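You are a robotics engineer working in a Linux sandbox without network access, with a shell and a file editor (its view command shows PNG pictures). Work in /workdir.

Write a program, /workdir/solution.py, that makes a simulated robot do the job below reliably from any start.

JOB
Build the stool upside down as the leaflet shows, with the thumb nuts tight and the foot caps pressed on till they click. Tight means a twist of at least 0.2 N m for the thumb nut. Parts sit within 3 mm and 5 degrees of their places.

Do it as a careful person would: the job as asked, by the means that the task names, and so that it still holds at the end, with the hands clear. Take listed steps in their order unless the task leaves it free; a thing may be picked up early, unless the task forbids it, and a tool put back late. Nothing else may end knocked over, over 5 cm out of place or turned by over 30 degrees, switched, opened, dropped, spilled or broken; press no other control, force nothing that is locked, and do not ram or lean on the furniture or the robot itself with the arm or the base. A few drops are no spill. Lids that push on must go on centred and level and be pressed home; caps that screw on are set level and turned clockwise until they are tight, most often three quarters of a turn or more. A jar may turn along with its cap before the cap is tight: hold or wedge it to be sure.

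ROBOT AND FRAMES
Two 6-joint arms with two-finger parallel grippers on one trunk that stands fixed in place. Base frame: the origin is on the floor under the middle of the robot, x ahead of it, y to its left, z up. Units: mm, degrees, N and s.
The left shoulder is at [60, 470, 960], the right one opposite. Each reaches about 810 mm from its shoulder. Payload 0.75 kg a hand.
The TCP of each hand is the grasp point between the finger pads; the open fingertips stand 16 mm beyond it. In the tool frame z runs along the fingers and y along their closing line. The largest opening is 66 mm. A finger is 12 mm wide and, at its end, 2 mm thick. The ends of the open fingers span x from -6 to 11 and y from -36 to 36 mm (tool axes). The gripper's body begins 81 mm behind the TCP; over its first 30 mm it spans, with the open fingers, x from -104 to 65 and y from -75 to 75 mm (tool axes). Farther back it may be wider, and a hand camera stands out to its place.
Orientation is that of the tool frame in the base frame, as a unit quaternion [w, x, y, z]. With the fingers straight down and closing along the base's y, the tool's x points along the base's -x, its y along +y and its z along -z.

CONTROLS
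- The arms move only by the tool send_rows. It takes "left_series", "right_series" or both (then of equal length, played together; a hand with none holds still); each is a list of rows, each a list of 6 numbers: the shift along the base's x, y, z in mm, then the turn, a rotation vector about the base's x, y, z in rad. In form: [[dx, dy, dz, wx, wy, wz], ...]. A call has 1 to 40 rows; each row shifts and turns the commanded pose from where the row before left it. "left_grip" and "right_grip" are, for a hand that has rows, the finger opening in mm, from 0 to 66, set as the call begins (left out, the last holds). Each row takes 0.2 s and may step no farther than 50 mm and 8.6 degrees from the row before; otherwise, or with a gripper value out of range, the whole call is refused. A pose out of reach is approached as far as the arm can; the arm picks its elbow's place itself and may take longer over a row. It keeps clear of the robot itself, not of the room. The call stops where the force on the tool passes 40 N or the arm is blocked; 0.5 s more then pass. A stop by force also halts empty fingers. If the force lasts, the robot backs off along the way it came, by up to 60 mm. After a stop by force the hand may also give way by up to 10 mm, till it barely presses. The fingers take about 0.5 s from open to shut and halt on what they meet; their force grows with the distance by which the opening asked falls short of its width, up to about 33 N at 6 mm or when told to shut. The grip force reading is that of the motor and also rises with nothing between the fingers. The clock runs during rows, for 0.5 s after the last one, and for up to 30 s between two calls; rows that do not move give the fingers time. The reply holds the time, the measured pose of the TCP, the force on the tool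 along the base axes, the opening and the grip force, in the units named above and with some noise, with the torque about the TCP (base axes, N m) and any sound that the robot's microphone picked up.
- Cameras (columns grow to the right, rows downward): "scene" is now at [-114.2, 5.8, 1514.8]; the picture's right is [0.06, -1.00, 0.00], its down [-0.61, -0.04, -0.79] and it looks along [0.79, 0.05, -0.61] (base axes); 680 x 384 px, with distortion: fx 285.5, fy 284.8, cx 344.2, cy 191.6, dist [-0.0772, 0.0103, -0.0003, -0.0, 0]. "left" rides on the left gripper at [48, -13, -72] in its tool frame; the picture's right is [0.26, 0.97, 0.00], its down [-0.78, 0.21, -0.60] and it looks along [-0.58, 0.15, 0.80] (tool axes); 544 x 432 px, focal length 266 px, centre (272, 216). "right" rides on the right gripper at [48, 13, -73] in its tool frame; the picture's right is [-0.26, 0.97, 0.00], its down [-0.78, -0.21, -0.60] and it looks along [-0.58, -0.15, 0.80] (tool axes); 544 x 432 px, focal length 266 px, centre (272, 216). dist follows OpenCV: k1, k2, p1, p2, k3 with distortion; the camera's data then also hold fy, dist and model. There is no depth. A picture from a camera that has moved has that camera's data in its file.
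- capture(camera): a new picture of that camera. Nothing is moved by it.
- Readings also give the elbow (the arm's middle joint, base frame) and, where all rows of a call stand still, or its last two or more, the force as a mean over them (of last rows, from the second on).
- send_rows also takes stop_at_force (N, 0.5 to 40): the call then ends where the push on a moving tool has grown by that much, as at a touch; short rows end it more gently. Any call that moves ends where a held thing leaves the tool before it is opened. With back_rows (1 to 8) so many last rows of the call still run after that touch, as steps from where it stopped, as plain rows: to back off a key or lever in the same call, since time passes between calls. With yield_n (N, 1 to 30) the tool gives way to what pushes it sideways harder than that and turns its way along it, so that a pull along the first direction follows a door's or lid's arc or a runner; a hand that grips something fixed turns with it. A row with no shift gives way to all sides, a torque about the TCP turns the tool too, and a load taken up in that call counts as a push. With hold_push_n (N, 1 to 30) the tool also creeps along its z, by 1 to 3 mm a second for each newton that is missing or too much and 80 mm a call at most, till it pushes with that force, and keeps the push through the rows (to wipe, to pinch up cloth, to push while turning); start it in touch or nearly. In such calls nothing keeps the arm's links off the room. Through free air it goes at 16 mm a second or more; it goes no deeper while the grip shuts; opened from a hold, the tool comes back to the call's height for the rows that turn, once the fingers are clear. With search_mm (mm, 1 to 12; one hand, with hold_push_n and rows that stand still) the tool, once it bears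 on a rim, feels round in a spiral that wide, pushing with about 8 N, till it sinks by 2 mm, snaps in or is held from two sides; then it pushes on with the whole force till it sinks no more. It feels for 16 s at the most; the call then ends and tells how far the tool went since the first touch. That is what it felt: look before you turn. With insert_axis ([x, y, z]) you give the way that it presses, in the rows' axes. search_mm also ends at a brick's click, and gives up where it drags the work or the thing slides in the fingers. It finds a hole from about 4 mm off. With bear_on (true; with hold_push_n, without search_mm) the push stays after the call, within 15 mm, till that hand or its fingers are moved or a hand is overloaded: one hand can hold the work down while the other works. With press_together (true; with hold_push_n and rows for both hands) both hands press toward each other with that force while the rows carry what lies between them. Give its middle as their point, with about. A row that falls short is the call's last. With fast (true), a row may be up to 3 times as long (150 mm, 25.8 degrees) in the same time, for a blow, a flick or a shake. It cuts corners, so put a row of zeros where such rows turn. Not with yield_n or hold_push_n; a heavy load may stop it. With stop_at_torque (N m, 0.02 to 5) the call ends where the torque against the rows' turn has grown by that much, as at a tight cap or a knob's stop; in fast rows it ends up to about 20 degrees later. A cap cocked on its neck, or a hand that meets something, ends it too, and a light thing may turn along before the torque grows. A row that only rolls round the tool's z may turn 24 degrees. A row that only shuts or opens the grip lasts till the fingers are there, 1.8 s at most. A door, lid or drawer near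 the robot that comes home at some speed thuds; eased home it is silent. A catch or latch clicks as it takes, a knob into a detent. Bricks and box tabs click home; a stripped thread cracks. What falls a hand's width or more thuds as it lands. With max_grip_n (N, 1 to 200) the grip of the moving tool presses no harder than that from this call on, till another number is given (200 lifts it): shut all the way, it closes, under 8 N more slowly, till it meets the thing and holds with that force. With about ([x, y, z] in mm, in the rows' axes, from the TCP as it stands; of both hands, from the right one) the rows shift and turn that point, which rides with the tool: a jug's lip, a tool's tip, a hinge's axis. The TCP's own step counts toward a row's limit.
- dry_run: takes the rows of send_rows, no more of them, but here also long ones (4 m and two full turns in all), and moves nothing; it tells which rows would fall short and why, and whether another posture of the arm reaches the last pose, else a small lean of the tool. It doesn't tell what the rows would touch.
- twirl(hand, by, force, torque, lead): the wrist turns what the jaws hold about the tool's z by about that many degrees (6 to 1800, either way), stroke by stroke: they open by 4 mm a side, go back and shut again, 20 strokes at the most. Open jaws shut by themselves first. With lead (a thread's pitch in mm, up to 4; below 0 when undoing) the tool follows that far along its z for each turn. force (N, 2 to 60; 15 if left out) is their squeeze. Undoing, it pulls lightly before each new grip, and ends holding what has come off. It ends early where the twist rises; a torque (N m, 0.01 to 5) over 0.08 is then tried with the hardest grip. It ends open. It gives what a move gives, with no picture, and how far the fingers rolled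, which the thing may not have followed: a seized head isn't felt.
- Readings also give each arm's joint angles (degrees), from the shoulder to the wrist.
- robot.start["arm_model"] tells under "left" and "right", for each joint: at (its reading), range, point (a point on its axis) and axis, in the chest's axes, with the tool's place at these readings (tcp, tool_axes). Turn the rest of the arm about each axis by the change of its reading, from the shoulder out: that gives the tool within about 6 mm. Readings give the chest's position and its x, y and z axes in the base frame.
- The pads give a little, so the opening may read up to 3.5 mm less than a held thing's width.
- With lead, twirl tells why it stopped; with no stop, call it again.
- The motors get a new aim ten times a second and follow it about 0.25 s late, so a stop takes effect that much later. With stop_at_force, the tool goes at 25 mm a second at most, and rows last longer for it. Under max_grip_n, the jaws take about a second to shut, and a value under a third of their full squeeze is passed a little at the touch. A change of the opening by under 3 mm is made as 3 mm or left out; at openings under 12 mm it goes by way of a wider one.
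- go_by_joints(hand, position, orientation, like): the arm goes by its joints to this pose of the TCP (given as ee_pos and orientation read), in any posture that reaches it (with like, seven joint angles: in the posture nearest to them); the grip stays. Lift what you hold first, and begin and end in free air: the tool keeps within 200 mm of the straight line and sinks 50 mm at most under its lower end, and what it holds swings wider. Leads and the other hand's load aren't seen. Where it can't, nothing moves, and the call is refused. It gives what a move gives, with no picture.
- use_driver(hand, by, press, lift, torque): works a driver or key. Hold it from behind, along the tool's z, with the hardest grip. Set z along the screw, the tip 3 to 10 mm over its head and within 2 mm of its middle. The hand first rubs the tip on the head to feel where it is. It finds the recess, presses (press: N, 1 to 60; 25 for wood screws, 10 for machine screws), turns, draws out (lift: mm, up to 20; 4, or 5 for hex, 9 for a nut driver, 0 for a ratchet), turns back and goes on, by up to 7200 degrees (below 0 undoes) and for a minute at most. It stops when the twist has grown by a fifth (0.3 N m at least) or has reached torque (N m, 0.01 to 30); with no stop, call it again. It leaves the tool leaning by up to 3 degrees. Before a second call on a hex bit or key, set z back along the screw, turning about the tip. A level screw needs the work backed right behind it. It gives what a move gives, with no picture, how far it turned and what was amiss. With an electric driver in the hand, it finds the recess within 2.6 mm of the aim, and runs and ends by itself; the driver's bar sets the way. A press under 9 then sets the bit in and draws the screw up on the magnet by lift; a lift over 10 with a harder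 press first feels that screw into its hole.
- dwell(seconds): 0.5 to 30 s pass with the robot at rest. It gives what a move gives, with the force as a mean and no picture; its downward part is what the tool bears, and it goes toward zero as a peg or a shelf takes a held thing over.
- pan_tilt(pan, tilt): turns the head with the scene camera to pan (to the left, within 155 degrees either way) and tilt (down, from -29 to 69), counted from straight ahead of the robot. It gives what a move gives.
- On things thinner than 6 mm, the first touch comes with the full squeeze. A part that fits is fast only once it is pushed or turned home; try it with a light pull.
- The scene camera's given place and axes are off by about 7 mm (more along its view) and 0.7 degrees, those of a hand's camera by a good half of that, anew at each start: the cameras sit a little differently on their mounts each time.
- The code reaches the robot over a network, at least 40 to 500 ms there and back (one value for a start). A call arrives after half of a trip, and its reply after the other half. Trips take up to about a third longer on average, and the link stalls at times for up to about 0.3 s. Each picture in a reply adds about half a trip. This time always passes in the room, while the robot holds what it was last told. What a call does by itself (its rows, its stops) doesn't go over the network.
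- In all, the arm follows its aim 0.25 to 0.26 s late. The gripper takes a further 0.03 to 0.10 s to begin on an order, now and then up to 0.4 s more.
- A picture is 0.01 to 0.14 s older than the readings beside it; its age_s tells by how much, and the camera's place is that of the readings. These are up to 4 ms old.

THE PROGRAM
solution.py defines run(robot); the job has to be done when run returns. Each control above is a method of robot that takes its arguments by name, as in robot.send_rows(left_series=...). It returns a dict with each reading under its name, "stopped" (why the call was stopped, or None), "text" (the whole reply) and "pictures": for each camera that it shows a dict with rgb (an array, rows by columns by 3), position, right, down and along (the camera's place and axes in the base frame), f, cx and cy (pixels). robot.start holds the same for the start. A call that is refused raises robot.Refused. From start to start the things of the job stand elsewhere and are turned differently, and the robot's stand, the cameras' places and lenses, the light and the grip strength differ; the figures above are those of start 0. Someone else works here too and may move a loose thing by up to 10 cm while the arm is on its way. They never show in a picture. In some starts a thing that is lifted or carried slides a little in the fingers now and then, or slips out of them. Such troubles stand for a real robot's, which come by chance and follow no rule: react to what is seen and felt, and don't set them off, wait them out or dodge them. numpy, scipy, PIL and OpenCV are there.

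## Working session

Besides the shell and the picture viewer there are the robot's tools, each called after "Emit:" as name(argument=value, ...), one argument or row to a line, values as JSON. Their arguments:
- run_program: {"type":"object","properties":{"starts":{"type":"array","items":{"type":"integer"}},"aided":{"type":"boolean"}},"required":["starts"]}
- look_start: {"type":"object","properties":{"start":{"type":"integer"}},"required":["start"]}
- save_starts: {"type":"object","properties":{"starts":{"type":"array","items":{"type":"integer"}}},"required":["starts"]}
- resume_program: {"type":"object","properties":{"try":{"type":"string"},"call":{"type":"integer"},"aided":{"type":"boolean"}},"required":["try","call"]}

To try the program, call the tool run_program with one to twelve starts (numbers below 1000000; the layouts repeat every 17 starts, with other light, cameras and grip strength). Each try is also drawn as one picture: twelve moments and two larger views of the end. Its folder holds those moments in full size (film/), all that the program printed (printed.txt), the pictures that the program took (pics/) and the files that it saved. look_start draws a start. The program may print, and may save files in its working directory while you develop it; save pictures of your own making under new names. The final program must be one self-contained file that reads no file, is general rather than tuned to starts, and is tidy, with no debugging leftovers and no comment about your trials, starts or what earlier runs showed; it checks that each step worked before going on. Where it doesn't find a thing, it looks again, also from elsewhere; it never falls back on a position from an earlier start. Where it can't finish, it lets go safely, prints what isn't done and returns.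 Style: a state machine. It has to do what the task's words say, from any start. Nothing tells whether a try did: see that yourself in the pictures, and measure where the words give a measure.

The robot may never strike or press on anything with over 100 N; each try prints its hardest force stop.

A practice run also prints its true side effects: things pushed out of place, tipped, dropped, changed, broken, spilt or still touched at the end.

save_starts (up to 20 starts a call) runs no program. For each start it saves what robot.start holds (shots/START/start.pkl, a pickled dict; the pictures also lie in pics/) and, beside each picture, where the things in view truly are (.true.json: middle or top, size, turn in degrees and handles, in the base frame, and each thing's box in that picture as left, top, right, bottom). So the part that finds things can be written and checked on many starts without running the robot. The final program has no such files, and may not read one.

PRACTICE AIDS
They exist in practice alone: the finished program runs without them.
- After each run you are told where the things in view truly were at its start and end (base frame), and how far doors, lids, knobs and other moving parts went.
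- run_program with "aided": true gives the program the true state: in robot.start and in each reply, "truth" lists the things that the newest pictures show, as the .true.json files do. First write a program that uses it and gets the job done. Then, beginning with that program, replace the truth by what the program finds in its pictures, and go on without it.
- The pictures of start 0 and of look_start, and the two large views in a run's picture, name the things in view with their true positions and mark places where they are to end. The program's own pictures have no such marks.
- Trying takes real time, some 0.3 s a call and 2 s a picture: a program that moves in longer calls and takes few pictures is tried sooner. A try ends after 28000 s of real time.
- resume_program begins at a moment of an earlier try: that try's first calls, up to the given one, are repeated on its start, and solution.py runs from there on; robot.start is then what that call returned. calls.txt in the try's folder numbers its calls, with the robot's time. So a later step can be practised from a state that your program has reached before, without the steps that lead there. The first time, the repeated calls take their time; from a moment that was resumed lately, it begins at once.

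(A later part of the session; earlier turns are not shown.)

View /tmp/m.png

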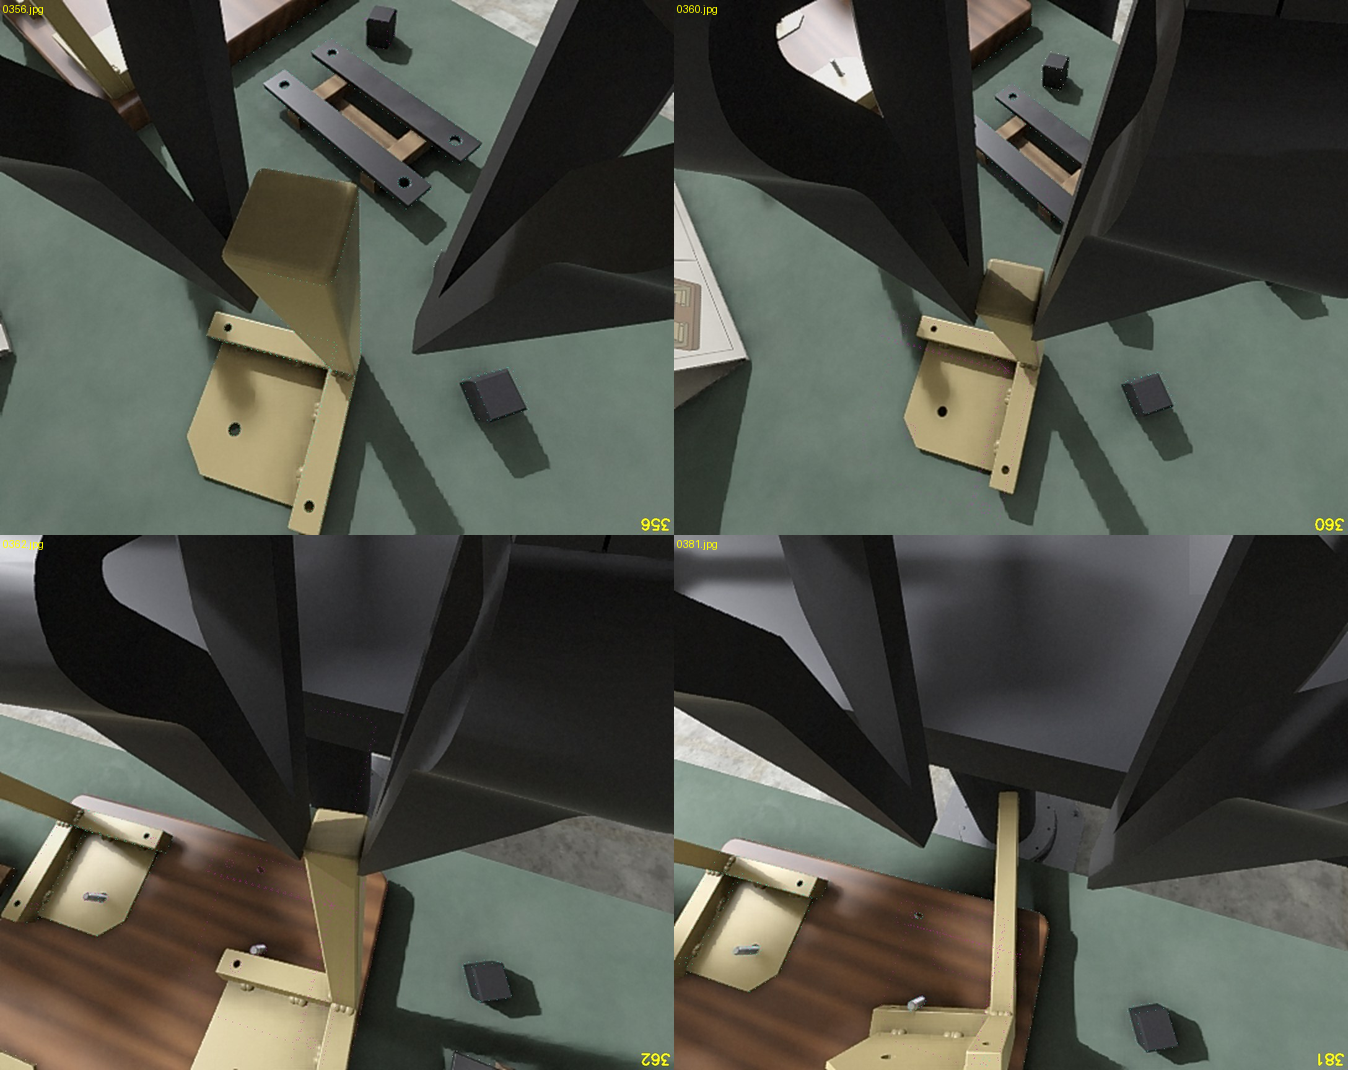

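```bash
cd /workdir; wc -l src/*.py dev/*.py
```

```text
   204 src/a_geom.py
   107 src/b_pic.py
    73 src/c_fit.py
    81 src/d_kin.py
    70 src/e_parts.py
   142 src/f_belief.py
   111 src/f_find.py
   239 src/g_arm.py
   209 src/h_world.py
   151 src/i_room.py
   210 src/j_cell.py
   257 src/k_plan.py
   421 src/l_job.py
    15 dev/an1.py
    35 dev/an2.py
    10 dev/an3.py
     8 dev/an4.py
    14 dev/an5.py
     8 dev/an6.py
    21 dev/an7.py
    11 dev/an8.py
    14 dev/ba1.py
    18 dev/ba2.py
    56 dev/ba3.py
    11 dev/ba4.py
    35 dev/base.py
    41 dev/base2.py
     9 dev/build.py
    27 dev/e1.py
     9 dev/e2.py
    45 dev/e3.py
    26 dev/e4.py
     7 dev/ed.py
     8 dev/f1.py
    22 dev/f2.py
    64 dev/f3.py
    14 dev/f4.py
    61 dev/harness.py
    26 dev/kin.py
    93 dev/lib.py
    16 dev/mktruth.py
    17 dev/mktruth2.py
    34 dev/models.py
    19 dev/mont.py
    12 dev/plot.py
     7 dev/t1.py
    22 dev/t2.py
     5 dev/t3.py
     8 dev/t4.py
    18 dev/t5.py
    36 dev/t6.py
    18 dev/t7.py
    61 dev/t8.py
    36 dev/t9.py
    13 dev/top.py
    23 dev/topview.py
    24 dev/x1.py
    18 dev/x2.py
    17 dev/x3.py
    22 dev/x4.py
    21 dev/x5.py
    28 dev/x6.py
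    10 dev/x7.py
    71 dev/xlib.py
  3539 total
```

```bash
cd /workdir; cat src/l_job.py
```

```text
# ---------------------------------------------------------------- the job

SURVEY_VIEWS = [(290, 440, 1020, -15, 0), (430, 470, 1000, 15, 0), (420, 240, 1000, -30, 10), (290, 130, 1020, -15, 0)]
HOLD, AXIS = Pose(None, GRIP), Pose(None, GRIP * Z)
TIGHT, NUT_TRAVEL = 0.32, 6.0
MOST_UPSETS, MOST_MOVES, MOST_PULLS, MOST_STROKES = 30, 70, 12, 70


class State(enum.Enum):
    SURVEY, CHOOSE, SEARCH, DRAW_SEAT, PICK, SET_DOWN, FIT, CHECK, TIGHTEN, PRESS, REGROUP, DONE, GIVE_UP = range(13)


class Slot:
    """A place on the stool that wants a part."""

    def __init__(self, kind, x, y, z, yaw=0.0):
        self.kind, self.pose = kind, Pose.flat(x, y, z, yaw)
        self.thing, self.fast = None, kind not in (NUT, CAP)

    def holds(self, thing, seat):
        """Whether the thing sits here as it should; a nut or a cap may still have some way to go."""
        off = (seat.place * self.pose).inv * thing.place
        aside, most_lean = (4.5, 7) if self.kind is CAP else (2.6, {WASHER: 6, NUT: 7}.get(self.kind, 2))
        return (thing.kind is self.kind and np.linalg.norm(off.t[:2]) < aside and off.lean < most_lean
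                and -2.5 < off.t[2] < {NUT: NUT_TRAVEL + 2, CAP: 12}.get(self.kind, 1.8)
                and (not self.kind.period or abs(wrap(off.yaw, self.kind.period)) < (8 if self.kind is CAP else 2.5)))


def stool_slots(grain):
    """The leaflet's steps in their order. The straps run along the wood's grain."""
    strap, washer, nut = np.cumsum([SEAT_TOP + PLATE_TOP, STRAP_TOP, WASHER_TOP])
    return [*(Slot(LEG, *corner * POST_AT, SEAT_TOP, 90 * k) for k, corner in enumerate(CORNERS)),
            *(Slot(STRAP, 0, at, strap) if grain > 0 else Slot(STRAP, at, 0, strap, 90) for at in (-STUD_AT, STUD_AT)),
            *(Slot(WASHER, *corner * STUD_AT, washer) for corner in CORNERS),
            *(Slot(NUT, *corner * STUD_AT, nut) for corner in CORNERS),
            *(Slot(CAP, *corner * POST_AT, SEAT_TOP + POST_TOP - CAP_DEPTH) for corner in CORNERS)]


class Job:
    """The state machine: each state does one thing, checks it and names the next state."""

    def __init__(self, robot):
        self.cell = Cell(robot)
        self.world, self.belief, self.arms = self.cell.world, self.cell.belief, self.cell.arms
        self.planner = self.move = self.slot = self.last_seen = None
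        self.slots = []
        self.upsets = self.moves = self.pulls = 0
        self.state = State.SURVEY

    def run(self):
        while self.state not in (State.DONE, State.GIVE_UP):
            save_state(self, self.state.name)  #DBG
            try:
                self.state = getattr(self, self.state.name.lower())()
            except (Upset, self.cell.robot.Refused) as upset:
                dbg("UPSET", self.state.name, repr(upset))  #DBG
                self.upsets += 1
                self.planner and self.planner.shun(self.move, self.state is State.PICK)
                self.state = State.REGROUP if self.upsets < MOST_UPSETS else State.GIVE_UP
        self.finish()

    # states

    def survey(self):
        cell = self.cell
        for arm in self.arms:
            arm.find_mount(Picture(cell.robot.start["pictures"][arm.name]))
            cell.aim_anew(arm, arm.q + (0, -2, 0, 0, 2, 0))
        for arm in self.arms:
            cell.park(arm)
        cell.overlook()
        for arm, (x, y, z, yaw, tilt) in itertools.product(self.arms, SURVEY_VIEWS):
            cell.travel(arm, Pose(about(2, yaw * arm.side) @ about(1, -tilt) @ DOWN, (x, y * arm.side, z)))
            cell.look(arm, 620)
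        if self.world.seat is None:
            raise Upset("the seat is not in sight")
        self.planner, self.slots = Planner(self.world, self.arms, cell.robot.start), stool_slots(self.world.grain)
        return State.CHOOSE

    def choose(self):
        world, self.move = self.world, None
        for slot, thing in itertools.product(self.slots, world.things):
            if slot.thing is None and thing.loose and slot.holds(thing, world.seat):
                slot.thing, thing.loose = thing, False
        self.slot = next((slot for slot in self.slots if slot.thing and not slot.fast), None)
        if self.slot:
            return State.TIGHTEN if self.slot.kind is NUT else State.PRESS
        kind = next((slot.kind for slot in self.slots if slot.thing is None), None)
        if kind is None:
            return State.DONE
        if self.moves > MOST_MOVES:
            return State.GIVE_UP
        if {kind, LEG} & set(world.short_of()):
            return State.SEARCH
        if self.pulls < MOST_PULLS and not any(slot.thing for slot in self.slots) and self.planner.stud_reach(np.zeros(3)) > NUT_REACH:
            return State.DRAW_SEAT
        things, slots = [t for t in world.of(kind) if t.loose], [s for s in self.slots if s.kind is kind and s.thing is None]
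        self.move = self.planner.next_move(things, slots)
        return State.PICK

    def search(self):
        """Looks where the missing thing was last seen, at dark spots in the head's picture, then all over the table."""
        cell, world = self.cell, self.world
        wanted = {LEG, next(slot.kind for slot in self.slots if slot.thing is None)}
        for arm in self.arms:
            cell.park(arm)
        picture = cell.overlook()
        claim(picture, [t for t in world.things if t.kind is not SEAT])
        hints = [p.t for p in spot(picture, NUT, WORK_AREA, TABLE_Z, 0.5) if world.inside_table(p.t) > 8][:6]
        near = world.seat.place.t if self.last_seen is None else self.last_seen
        sweep = sorted((p for p in grid(range(290, 900, 130), range(-650, 651, 130), [TABLE_Z]) if world.inside_table(p) > 0),
                       key=lambda p: np.linalg.norm(p - near))
        eyes = []
        for point in [near * (1, 1, 0) + TABLE_Z * Z + (0, 0, SEAT_TOP), *hints, *sweep]:
            if not wanted & set(world.short_of()):
                return State.CHOOSE
            self._look_at(point, eyes)
        return State.GIVE_UP if wanted & set(world.short_of()) else State.CHOOSE

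    def draw_seat(self):
        """Draws the seat nearer by a stud, a little at a time and by the stud that keeps it from turning."""
        cell, seat, planner = self.cell, self.world.seat, self.planner
        shift, in_the_way = planner.seat_shift()
        dbg("  seat at", seat.place.t, "%.1f" % seat.place.yaw, "reach %.0f" % planner.stud_reach(np.zeros(3)), "shift", shift, [t.kind.name for t in in_the_way])  #DBG
        if in_the_way:
            self.move = planner.to_spot(in_the_way[0], keep_out=lambda p, room: planner.swept_gap(p[None], 1.2 * shift) < room + 25)
            return State.PICK
        if not shift.any():
            self.pulls = MOST_PULLS
            return State.CHOOSE
        self.pulls += 1
        levers = STUDS @ seat.place.r.T
        turned = wrap(seat.place.yaw, 90)
        leading = np.argsort(-levers @ shift)[:2]
        stud = STUDS[min(leading, key=lambda k: np.cross(levers[k], shift)[2] * turned)]
        self.move = planner.pinch(stud)
        arm, handling = self.move.arm, HANDLING[SEAT]
        self._close_in(self.move)
        if abs(arm.width - handling.width) > 2.5:
            raise Upset("missed the stud")
        before = arm.place
        pull = unit(shift) * (1.25 * min(np.linalg.norm(shift), 22 + 5 * abs(turned), 42) + 5)
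        cell.line(arm, before.shifted(pull), 6, free=False)
        cell.aim_anew(arm)
        moved = (arm.place(GRIP) - before(GRIP)) * (1, 1, 0)
        spin = np.cross(seat.place.r @ stud, moved)[2] / 22000
        seat.pose = seat.pose.nudged(np.r_[moved - np.cross(spin * Z, seat.place.r @ stud), 0, 0, spin])
        self.belief.loosen(seat, spread((2, 2, 0), 0, 3), seat.pose(stud))
        self._withdraw(arm, handling)
        cell.look(arm)
        return State.CHOOSE

    def pick(self):
        cell, move = self.cell, self.move
        if move.cost > WORST_COST:
            return State.GIVE_UP
        arm, thing, handling = move.arm, move.thing, HANDLING[move.thing.kind]
        dbg("PICK", thing.kind.name, thing.place.t, arm.name, "cost %.1f" % move.cost, "tilt %.0f" % (180 - move.grasp.lean), "to", move.goal.t, "slot" if move.slot else "spot")  #DBG
        self.moves += 1
        self.last_seen = thing.place(thing.kind.middle)
        self._close_in(move)
        if abs(arm.width - handling.width) > 2.5:
            self.belief.loosen(thing, spread((3, 3, 0.5), 0, 5))
            raise Upset("missed the " + thing.kind.name)
        pose = arm.place.inv * thing.place
        pose = pose.shifted(-Y * pose(move.grasp(GRIP) * (thing.kind is LEG, thing.kind is LEG, 1))[1])
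        self.belief.hand_over(thing, arm, pose, spread((1, 0.3, 1), 1.5), GRIP)
        thing.loose, arm.held = False, thing
        arm.load, arm.load_at = handling.weight, pose((22, 22, 30) if thing.kind is LEG else thing.kind.middle)
        cell.line(arm, arm.place.shifted((handling.entry + 22) * Z), 10)
        self._look_at_held(arm)
        return State.FIT if move.slot else State.SET_DOWN

    def set_down(self):
        cell, move = self.cell, self.move
        arm, thing = move.arm, move.thing
        cell.travel(arm, move.goal.shifted(28 * Z) * thing.pose.inv)
        self._look_at_held(arm)
        cell.line(arm, move.goal.shifted(6 * Z) * thing.pose.inv, 8)
        with contextlib.suppress(Upset):
            cell.lower(arm, thing.pose, move.goal, 2.5)
        self._let_go(arm)
        self.world.lay(thing, Pose.flat(*thing.place.t[:2], move.goal.t[2], thing.place.yaw), spread((2, 2, 0.2), 0.1, 2))
        thing.loose = True
        self._withdraw(arm, HANDLING[thing.kind])
        cell.look(arm)
        return State.CHOOSE

    def fit(self):
        cell, move, seat = self.cell, self.move, self.world.seat
        arm, thing, kind, handling = move.arm, move.thing, move.thing.kind, HANDLING[move.thing.kind]
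        mouth = Pose(None, PLATE_HOLE * (kind is LEG))
        base, local = seat, move.slot.pose * Pose(about(2, move.turn))
        if kind is CAP:
            base = min(self.world.of(LEG), key=lambda leg: np.linalg.norm((leg.place.t - move.goal.t)[:2]))
            local = Pose.flat(0, 0, POST_TOP - CAP_DEPTH, 90 * round((move.goal.yaw - base.place.yaw) / 90))
            self.belief.loosen(base, spread((0.4, 0.4, 0.1), 0.2))

        def goal(height):
            return (base.place * local * mouth).shifted(height * Z)

        self.belief.loosen(seat, spread((0.7, 0.7, 0), 0, 0.2))
        cell.travel(arm, goal(handling.entry + 26) * (thing.pose * mouth).inv)
        for _ in range(2):
            self._look_at_held(arm)
            cell.line(arm, goal(handling.entry + 7) * (thing.pose * mouth).inv, 8)
            self._look_at_held(arm)
            cell.settle(arm, thing.pose * mouth, goal(handling.entry + 6), spread((2, 2, 3), 2 if kind in (WASHER, NUT) else 0.8,
                                                                                  0.6 if kind.period else 9), 3)
            self._look_at_held(arm)
            if cell.feel_in(arm, thing.pose * mouth, goal(handling.entry - 0.5)):
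                break
            cell.line(arm, arm.place.shifted(22 * Z), 8)
        else:
            raise Upset("the %s does not go on" % kind.name)
        rest, press = {LEG: (0, 4), STRAP: (0, 2.5), WASHER: (3.5, 0), NUT: (NUT_TRAVEL, 0), CAP: (1, 0)}[kind]
        with contextlib.suppress(Upset):
            cell.lower(arm, thing.pose * mouth, goal(rest), press)
            if kind is CAP:
                move.slot.fast = self._press_home(arm, thing.pose((0, 0, CAP_TOP / 2)))
        self._let_go(arm)
        self.belief.hand_over(thing, seat, seat.place.inv * base.place * local.shifted(NUT_TRAVEL * Z * (kind is NUT)),
                              spread((0.8, 0.8, 2.5), 1.5))
        self._withdraw(arm, handling)
        return State.CHECK

    def check(self):
        move, seat = self.move, self.world.seat
        thing, eyes = move.thing, [move.arm.camera.place.t]
        support = self.cell.look(move.arm).get(thing, 0)
        dbg("CHECK", thing.kind.name, "%.2f" % support, D(thing.place.minus(move.goal)))  #DBG
        while (support < 0.45 or not move.slot.holds(thing, seat)) and len(eyes) < 3:
            self.belief.loosen(thing, spread((1, 1, 3), 2))
            support = self._look_at(thing.place(thing.kind.middle * (1, 1, 0)), eyes).get(thing, 0)
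            dbg("CHECK again", thing.kind.name, "%.2f" % support, D(thing.place.minus(move.goal)))  #DBG
        if support < 0.35:
            self.last_seen = thing.place.t
            self.world.forget(thing)
        thing.loose = True
        if not (support >= 0.35 and move.slot.holds(thing, seat)):
            move.slot.fast = move.slot.kind not in (NUT, CAP)
            raise Upset("the %s does not sit right" % thing.kind.name)
        return State.CHOOSE

    def tighten(self):
        """Turns the nut clockwise, stroke by stroke, till it is down and bears the twist."""
        cell, slot, seat = self.cell, self.slot, self.world.seat
        nut, opening = slot.thing, HANDLING[NUT].opening
        arm, middle, angle = self.planner.strokes(nut)

        def goal(back=0):
            height = np.clip((seat.place.inv * nut.place).t[2] - slot.pose.t[2], 0, NUT_TRAVEL)
            return (seat.place * slot.pose)((0, 0, height + 12)) - back * middle.r[:, 2]

        cell.travel(arm, Pose(middle.r, goal(45)) * AXIS.inv, opening)
        cell.look(arm)
        cell.line(arm, Pose(middle.r, goal()) * AXIS.inv, 10)
        self._roll(arm, -angle / 2, opening)
        start = middle.r @ about(2, -angle / 2)
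        for stroke in range(MOST_STROKES):
            if stroke % 4 == 0:
                self.belief.loosen(nut, spread((0.1, 0.1, 0.7), 0.2))
                cell.look(arm, 250)
            cell.settle(arm, AXIS, Pose(start, goal()), spread((1.5, 1.5, 2), 2.5, 4), 2)
            turned, twist = self._roll(arm, angle, 0, stop_at_torque=0.25)
            gripped = abs(arm.width - HANDLING[NUT].width) < 3.5
            dbg("STROKE", stroke, "turned %.0f twist %.2f width %.1f" % (turned, twist, arm.width), "nut z %.1f" % nut.pose.t[2])  #DBG
            if not gripped:
                raise Upset("lost the nut")
            nut.pose = nut.pose.shifted(-min(turned / 360, max(nut.pose.t[2] - slot.pose.t[2], 0)) * Z)
            if twist > TIGHT and nut.pose.t[2] - slot.pose.t[2] < 1.2:
                break
            self._roll(arm, -turned, opening)
        else:
            raise Upset("the nut does not come tight")
        slot.fast = True
        cell.aim_anew(arm)
        self._withdraw(arm, HANDLING[NUT])
        return State.CHOOSE

    def press(self):
        """Presses a cap that has not clicked from above, with the shut fingers."""
        cell, slot, seat = self.cell, self.slot, self.world.seat
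        cap, tips = slot.thing, Pose(None, GRIP + 2.3 * Z)
        self.move = self.planner.pinch(seat.place.inv(cap.place((0, 0, CAP_TOP + 12))))
        arm = self.move.arm

        def goal(height):
            return Pose(seat.place.r @ self.move.grasp.r, cap.place((0, 0, CAP_TOP)) + height * Z)

        cell.travel(arm, goal(40) * tips.inv, 0)
        cell.look(arm)
        cell.line(arm, goal(8) * tips.inv, 10)
        cell.look(arm)
        cell.settle(arm, tips, goal(5), spread(1.5, 3, 10))
        cell.lower(arm, tips, goal(0), 2.5)
        clicked = self._press_home(arm, tips.t)
        cell.aim_anew(arm)
        self._rise(arm, 45)
        self.belief.loosen(cap, spread((0.3, 0.3, 3), 2))
        cell.look(arm)
        slot.fast = clicked or (seat.place.inv * cap.place).t[2] < slot.pose.t[2] + 1
        if not slot.fast:
            raise Upset("the cap does not click")
        return State.CHOOSE

    def regroup(self):
        """After an upset: puts down what is held, or takes the empty hand out of the way."""
        cell = self.cell
        for arm in self.arms:
            thing = arm.held
            if thing and abs(arm.width - HANDLING[thing.kind].width) < 4:
                self._rise(arm, HANDLING[thing.kind].entry + 10 if arm.place(GRIP)[2] < 1000 else 0)
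                self.move = self.planner.put_away(arm)
                return State.SET_DOWN
            if thing:
                self.last_seen = thing.place(thing.kind.middle)
                self.world.forget(thing)
                arm.held, arm.load = None, 0.0
            if not arm.parked:
                cell.aim_anew(arm)
                cell.grip(arm, max(arm.width + 12, 32) if arm.width < 30 else arm.width)
                self._rise(arm, 45)
                cell.look(arm)
        return State.CHOOSE if self.planner else State.SURVEY

    def finish(self):
        for arm in self.arms:
            with contextlib.suppress(Upset, self.cell.robot.Refused):
                self.cell.park(arm)
        undone = [slot.kind.name for slot in self.slots if not (slot.thing and slot.fast)] if self.slots else ["everything"]
        print("The stool is built." if not undone else "Not done: " + ", ".join(undone) + ".")

    # parts of states

    def _rise(self, arm, height):
        for shift in (height * Z, -height * arm.place.r[:, 2]):
            with contextlib.suppress(Upset):
                return self.cell.line(arm, arm.place.shifted(shift), 10, free=False)

    def _look_at(self, point, eyes):
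        view = self.planner.view(point, eyes)
        if view.cost > 20:
            eyes.append(point)
            return {}
        self.cell.travel(view.arm, view.goal, 66)
        eyes.append(view.arm.camera.place.t)
        return self.cell.look(view.arm, 480)

    def _close_in(self, move):
        """Brings the open fingers round the thing, looking on the way, and shuts them."""
        cell, arm, thing, kind, handling = self.cell, move.arm, move.thing, move.thing.kind, HANDLING[move.thing.kind]
        planned, flat = thing.place, kind is WASHER and self.world.lies_flat(thing)
        grasp, frame = move.grasp, HOLD
        if flat:
            frame = Pose(None, GRIP + (np.clip(-12 * grasp.r[2, 0], -3.5, 3.5), 0, 2.3))
            grasp = Pose(grasp.r) * frame.inv

        def tool(back):
            return thing.place * grasp * Pose(None, -back * Z)

        cell.travel(arm, tool(handling.standoff), handling.opening)
        self.belief.loosen(thing, spread((1.5, 1.5, 0.1), 0, 1.5 if kind.period else 0))
        for back in (0.4 * handling.standoff, 4 if flat else 0):
            support = cell.look(arm).get(thing, 0)
            off = thing.place.minus(planned)
            if thing not in self.world.things or thing.kind is not kind or np.linalg.norm(off[:3]) > 14 or abs(off[5]) > 0.25:
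                self.move = None
                raise Upset("the %s is not where it was" % kind.name)
            if support < kind.least_support:
                self.belief.loosen(thing, spread((4, 4, 0.5), 0, 5))
                raise Upset("the %s is not seen clearly" % kind.name)
            cell.line(arm, tool(back), 12)
        cell.look(arm)
        across = 0.7 if kind is WASHER else 1.0
        cell.settle(arm, frame, tool(3 if flat else 0) * frame, spread((across, across, 1.5 if flat else across), 1.5, 1 if kind.period else 5))
        if flat:
            cell.lower(arm, frame, tool(0) * frame, 2.0)
        cell.grip(arm, 0)
        dbg("  gripped", kind.name, arm.width, arm.squeeze, D((arm.place * frame).minus(tool(0) * frame)))  #DBG

    def _look_at_held(self, arm):
        thing = arm.held
        if abs(arm.width - HANDLING[thing.kind].width) > 4:
            raise Upset("dropped the " + thing.kind.name)
        self.cell.look(arm)

    def _let_go(self, arm):
        thing, arm.held, arm.load = arm.held, None, 0.0
        self.cell.aim_anew(arm)
        self.cell.grip(arm, HANDLING[thing.kind].opening)

    def _withdraw(self, arm, handling):
        if arm.width < handling.opening - 3:
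            self.cell.grip(arm, handling.opening)
        self.cell.line(arm, arm.place * Pose(None, -handling.standoff * Z), 14)

    def _press_home(self, arm, point):
        """Presses ever harder till the cap clicks. Tells whether it did."""
        self.cell.heard = ""
        for force in (12, 18, 24, 30):
            self.cell.push(arm, point, force)
            dbg("  pushed", force, arm.force, arm.place(point), self.cell.heard)  #DBG
            if "snap" in self.cell.heard or "click" in self.cell.heard:
                return True
        return False

    def _roll(self, arm, angle, grip, **options):
        """Sets the fingers, then rolls the hand. Returns how far it rolled and the twist against it at the end."""
        axis, count, before = Links(arm.shoulder, arm.aim).tool.r[:, 2], int(abs(angle) / 22) + 1, arm.q[5]
        arm.aim = arm.aim + (0, 0, 0, 0, 0, angle)
        reply = self.cell.play(arm, [[0.0] * 6] * 3 + [[0, 0, 0, *(axis * math.radians(angle / count)).tolist()]] * count, grip, **options)
        return arm.q[5] - before, -np.dot(reply[arm.name + "_wrist_torque"], axis)


def run(robot):
    robot = Tap(robot)  #DBG
    if RESUME: return resume(robot)  #DBG
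    Job(robot).run()
```

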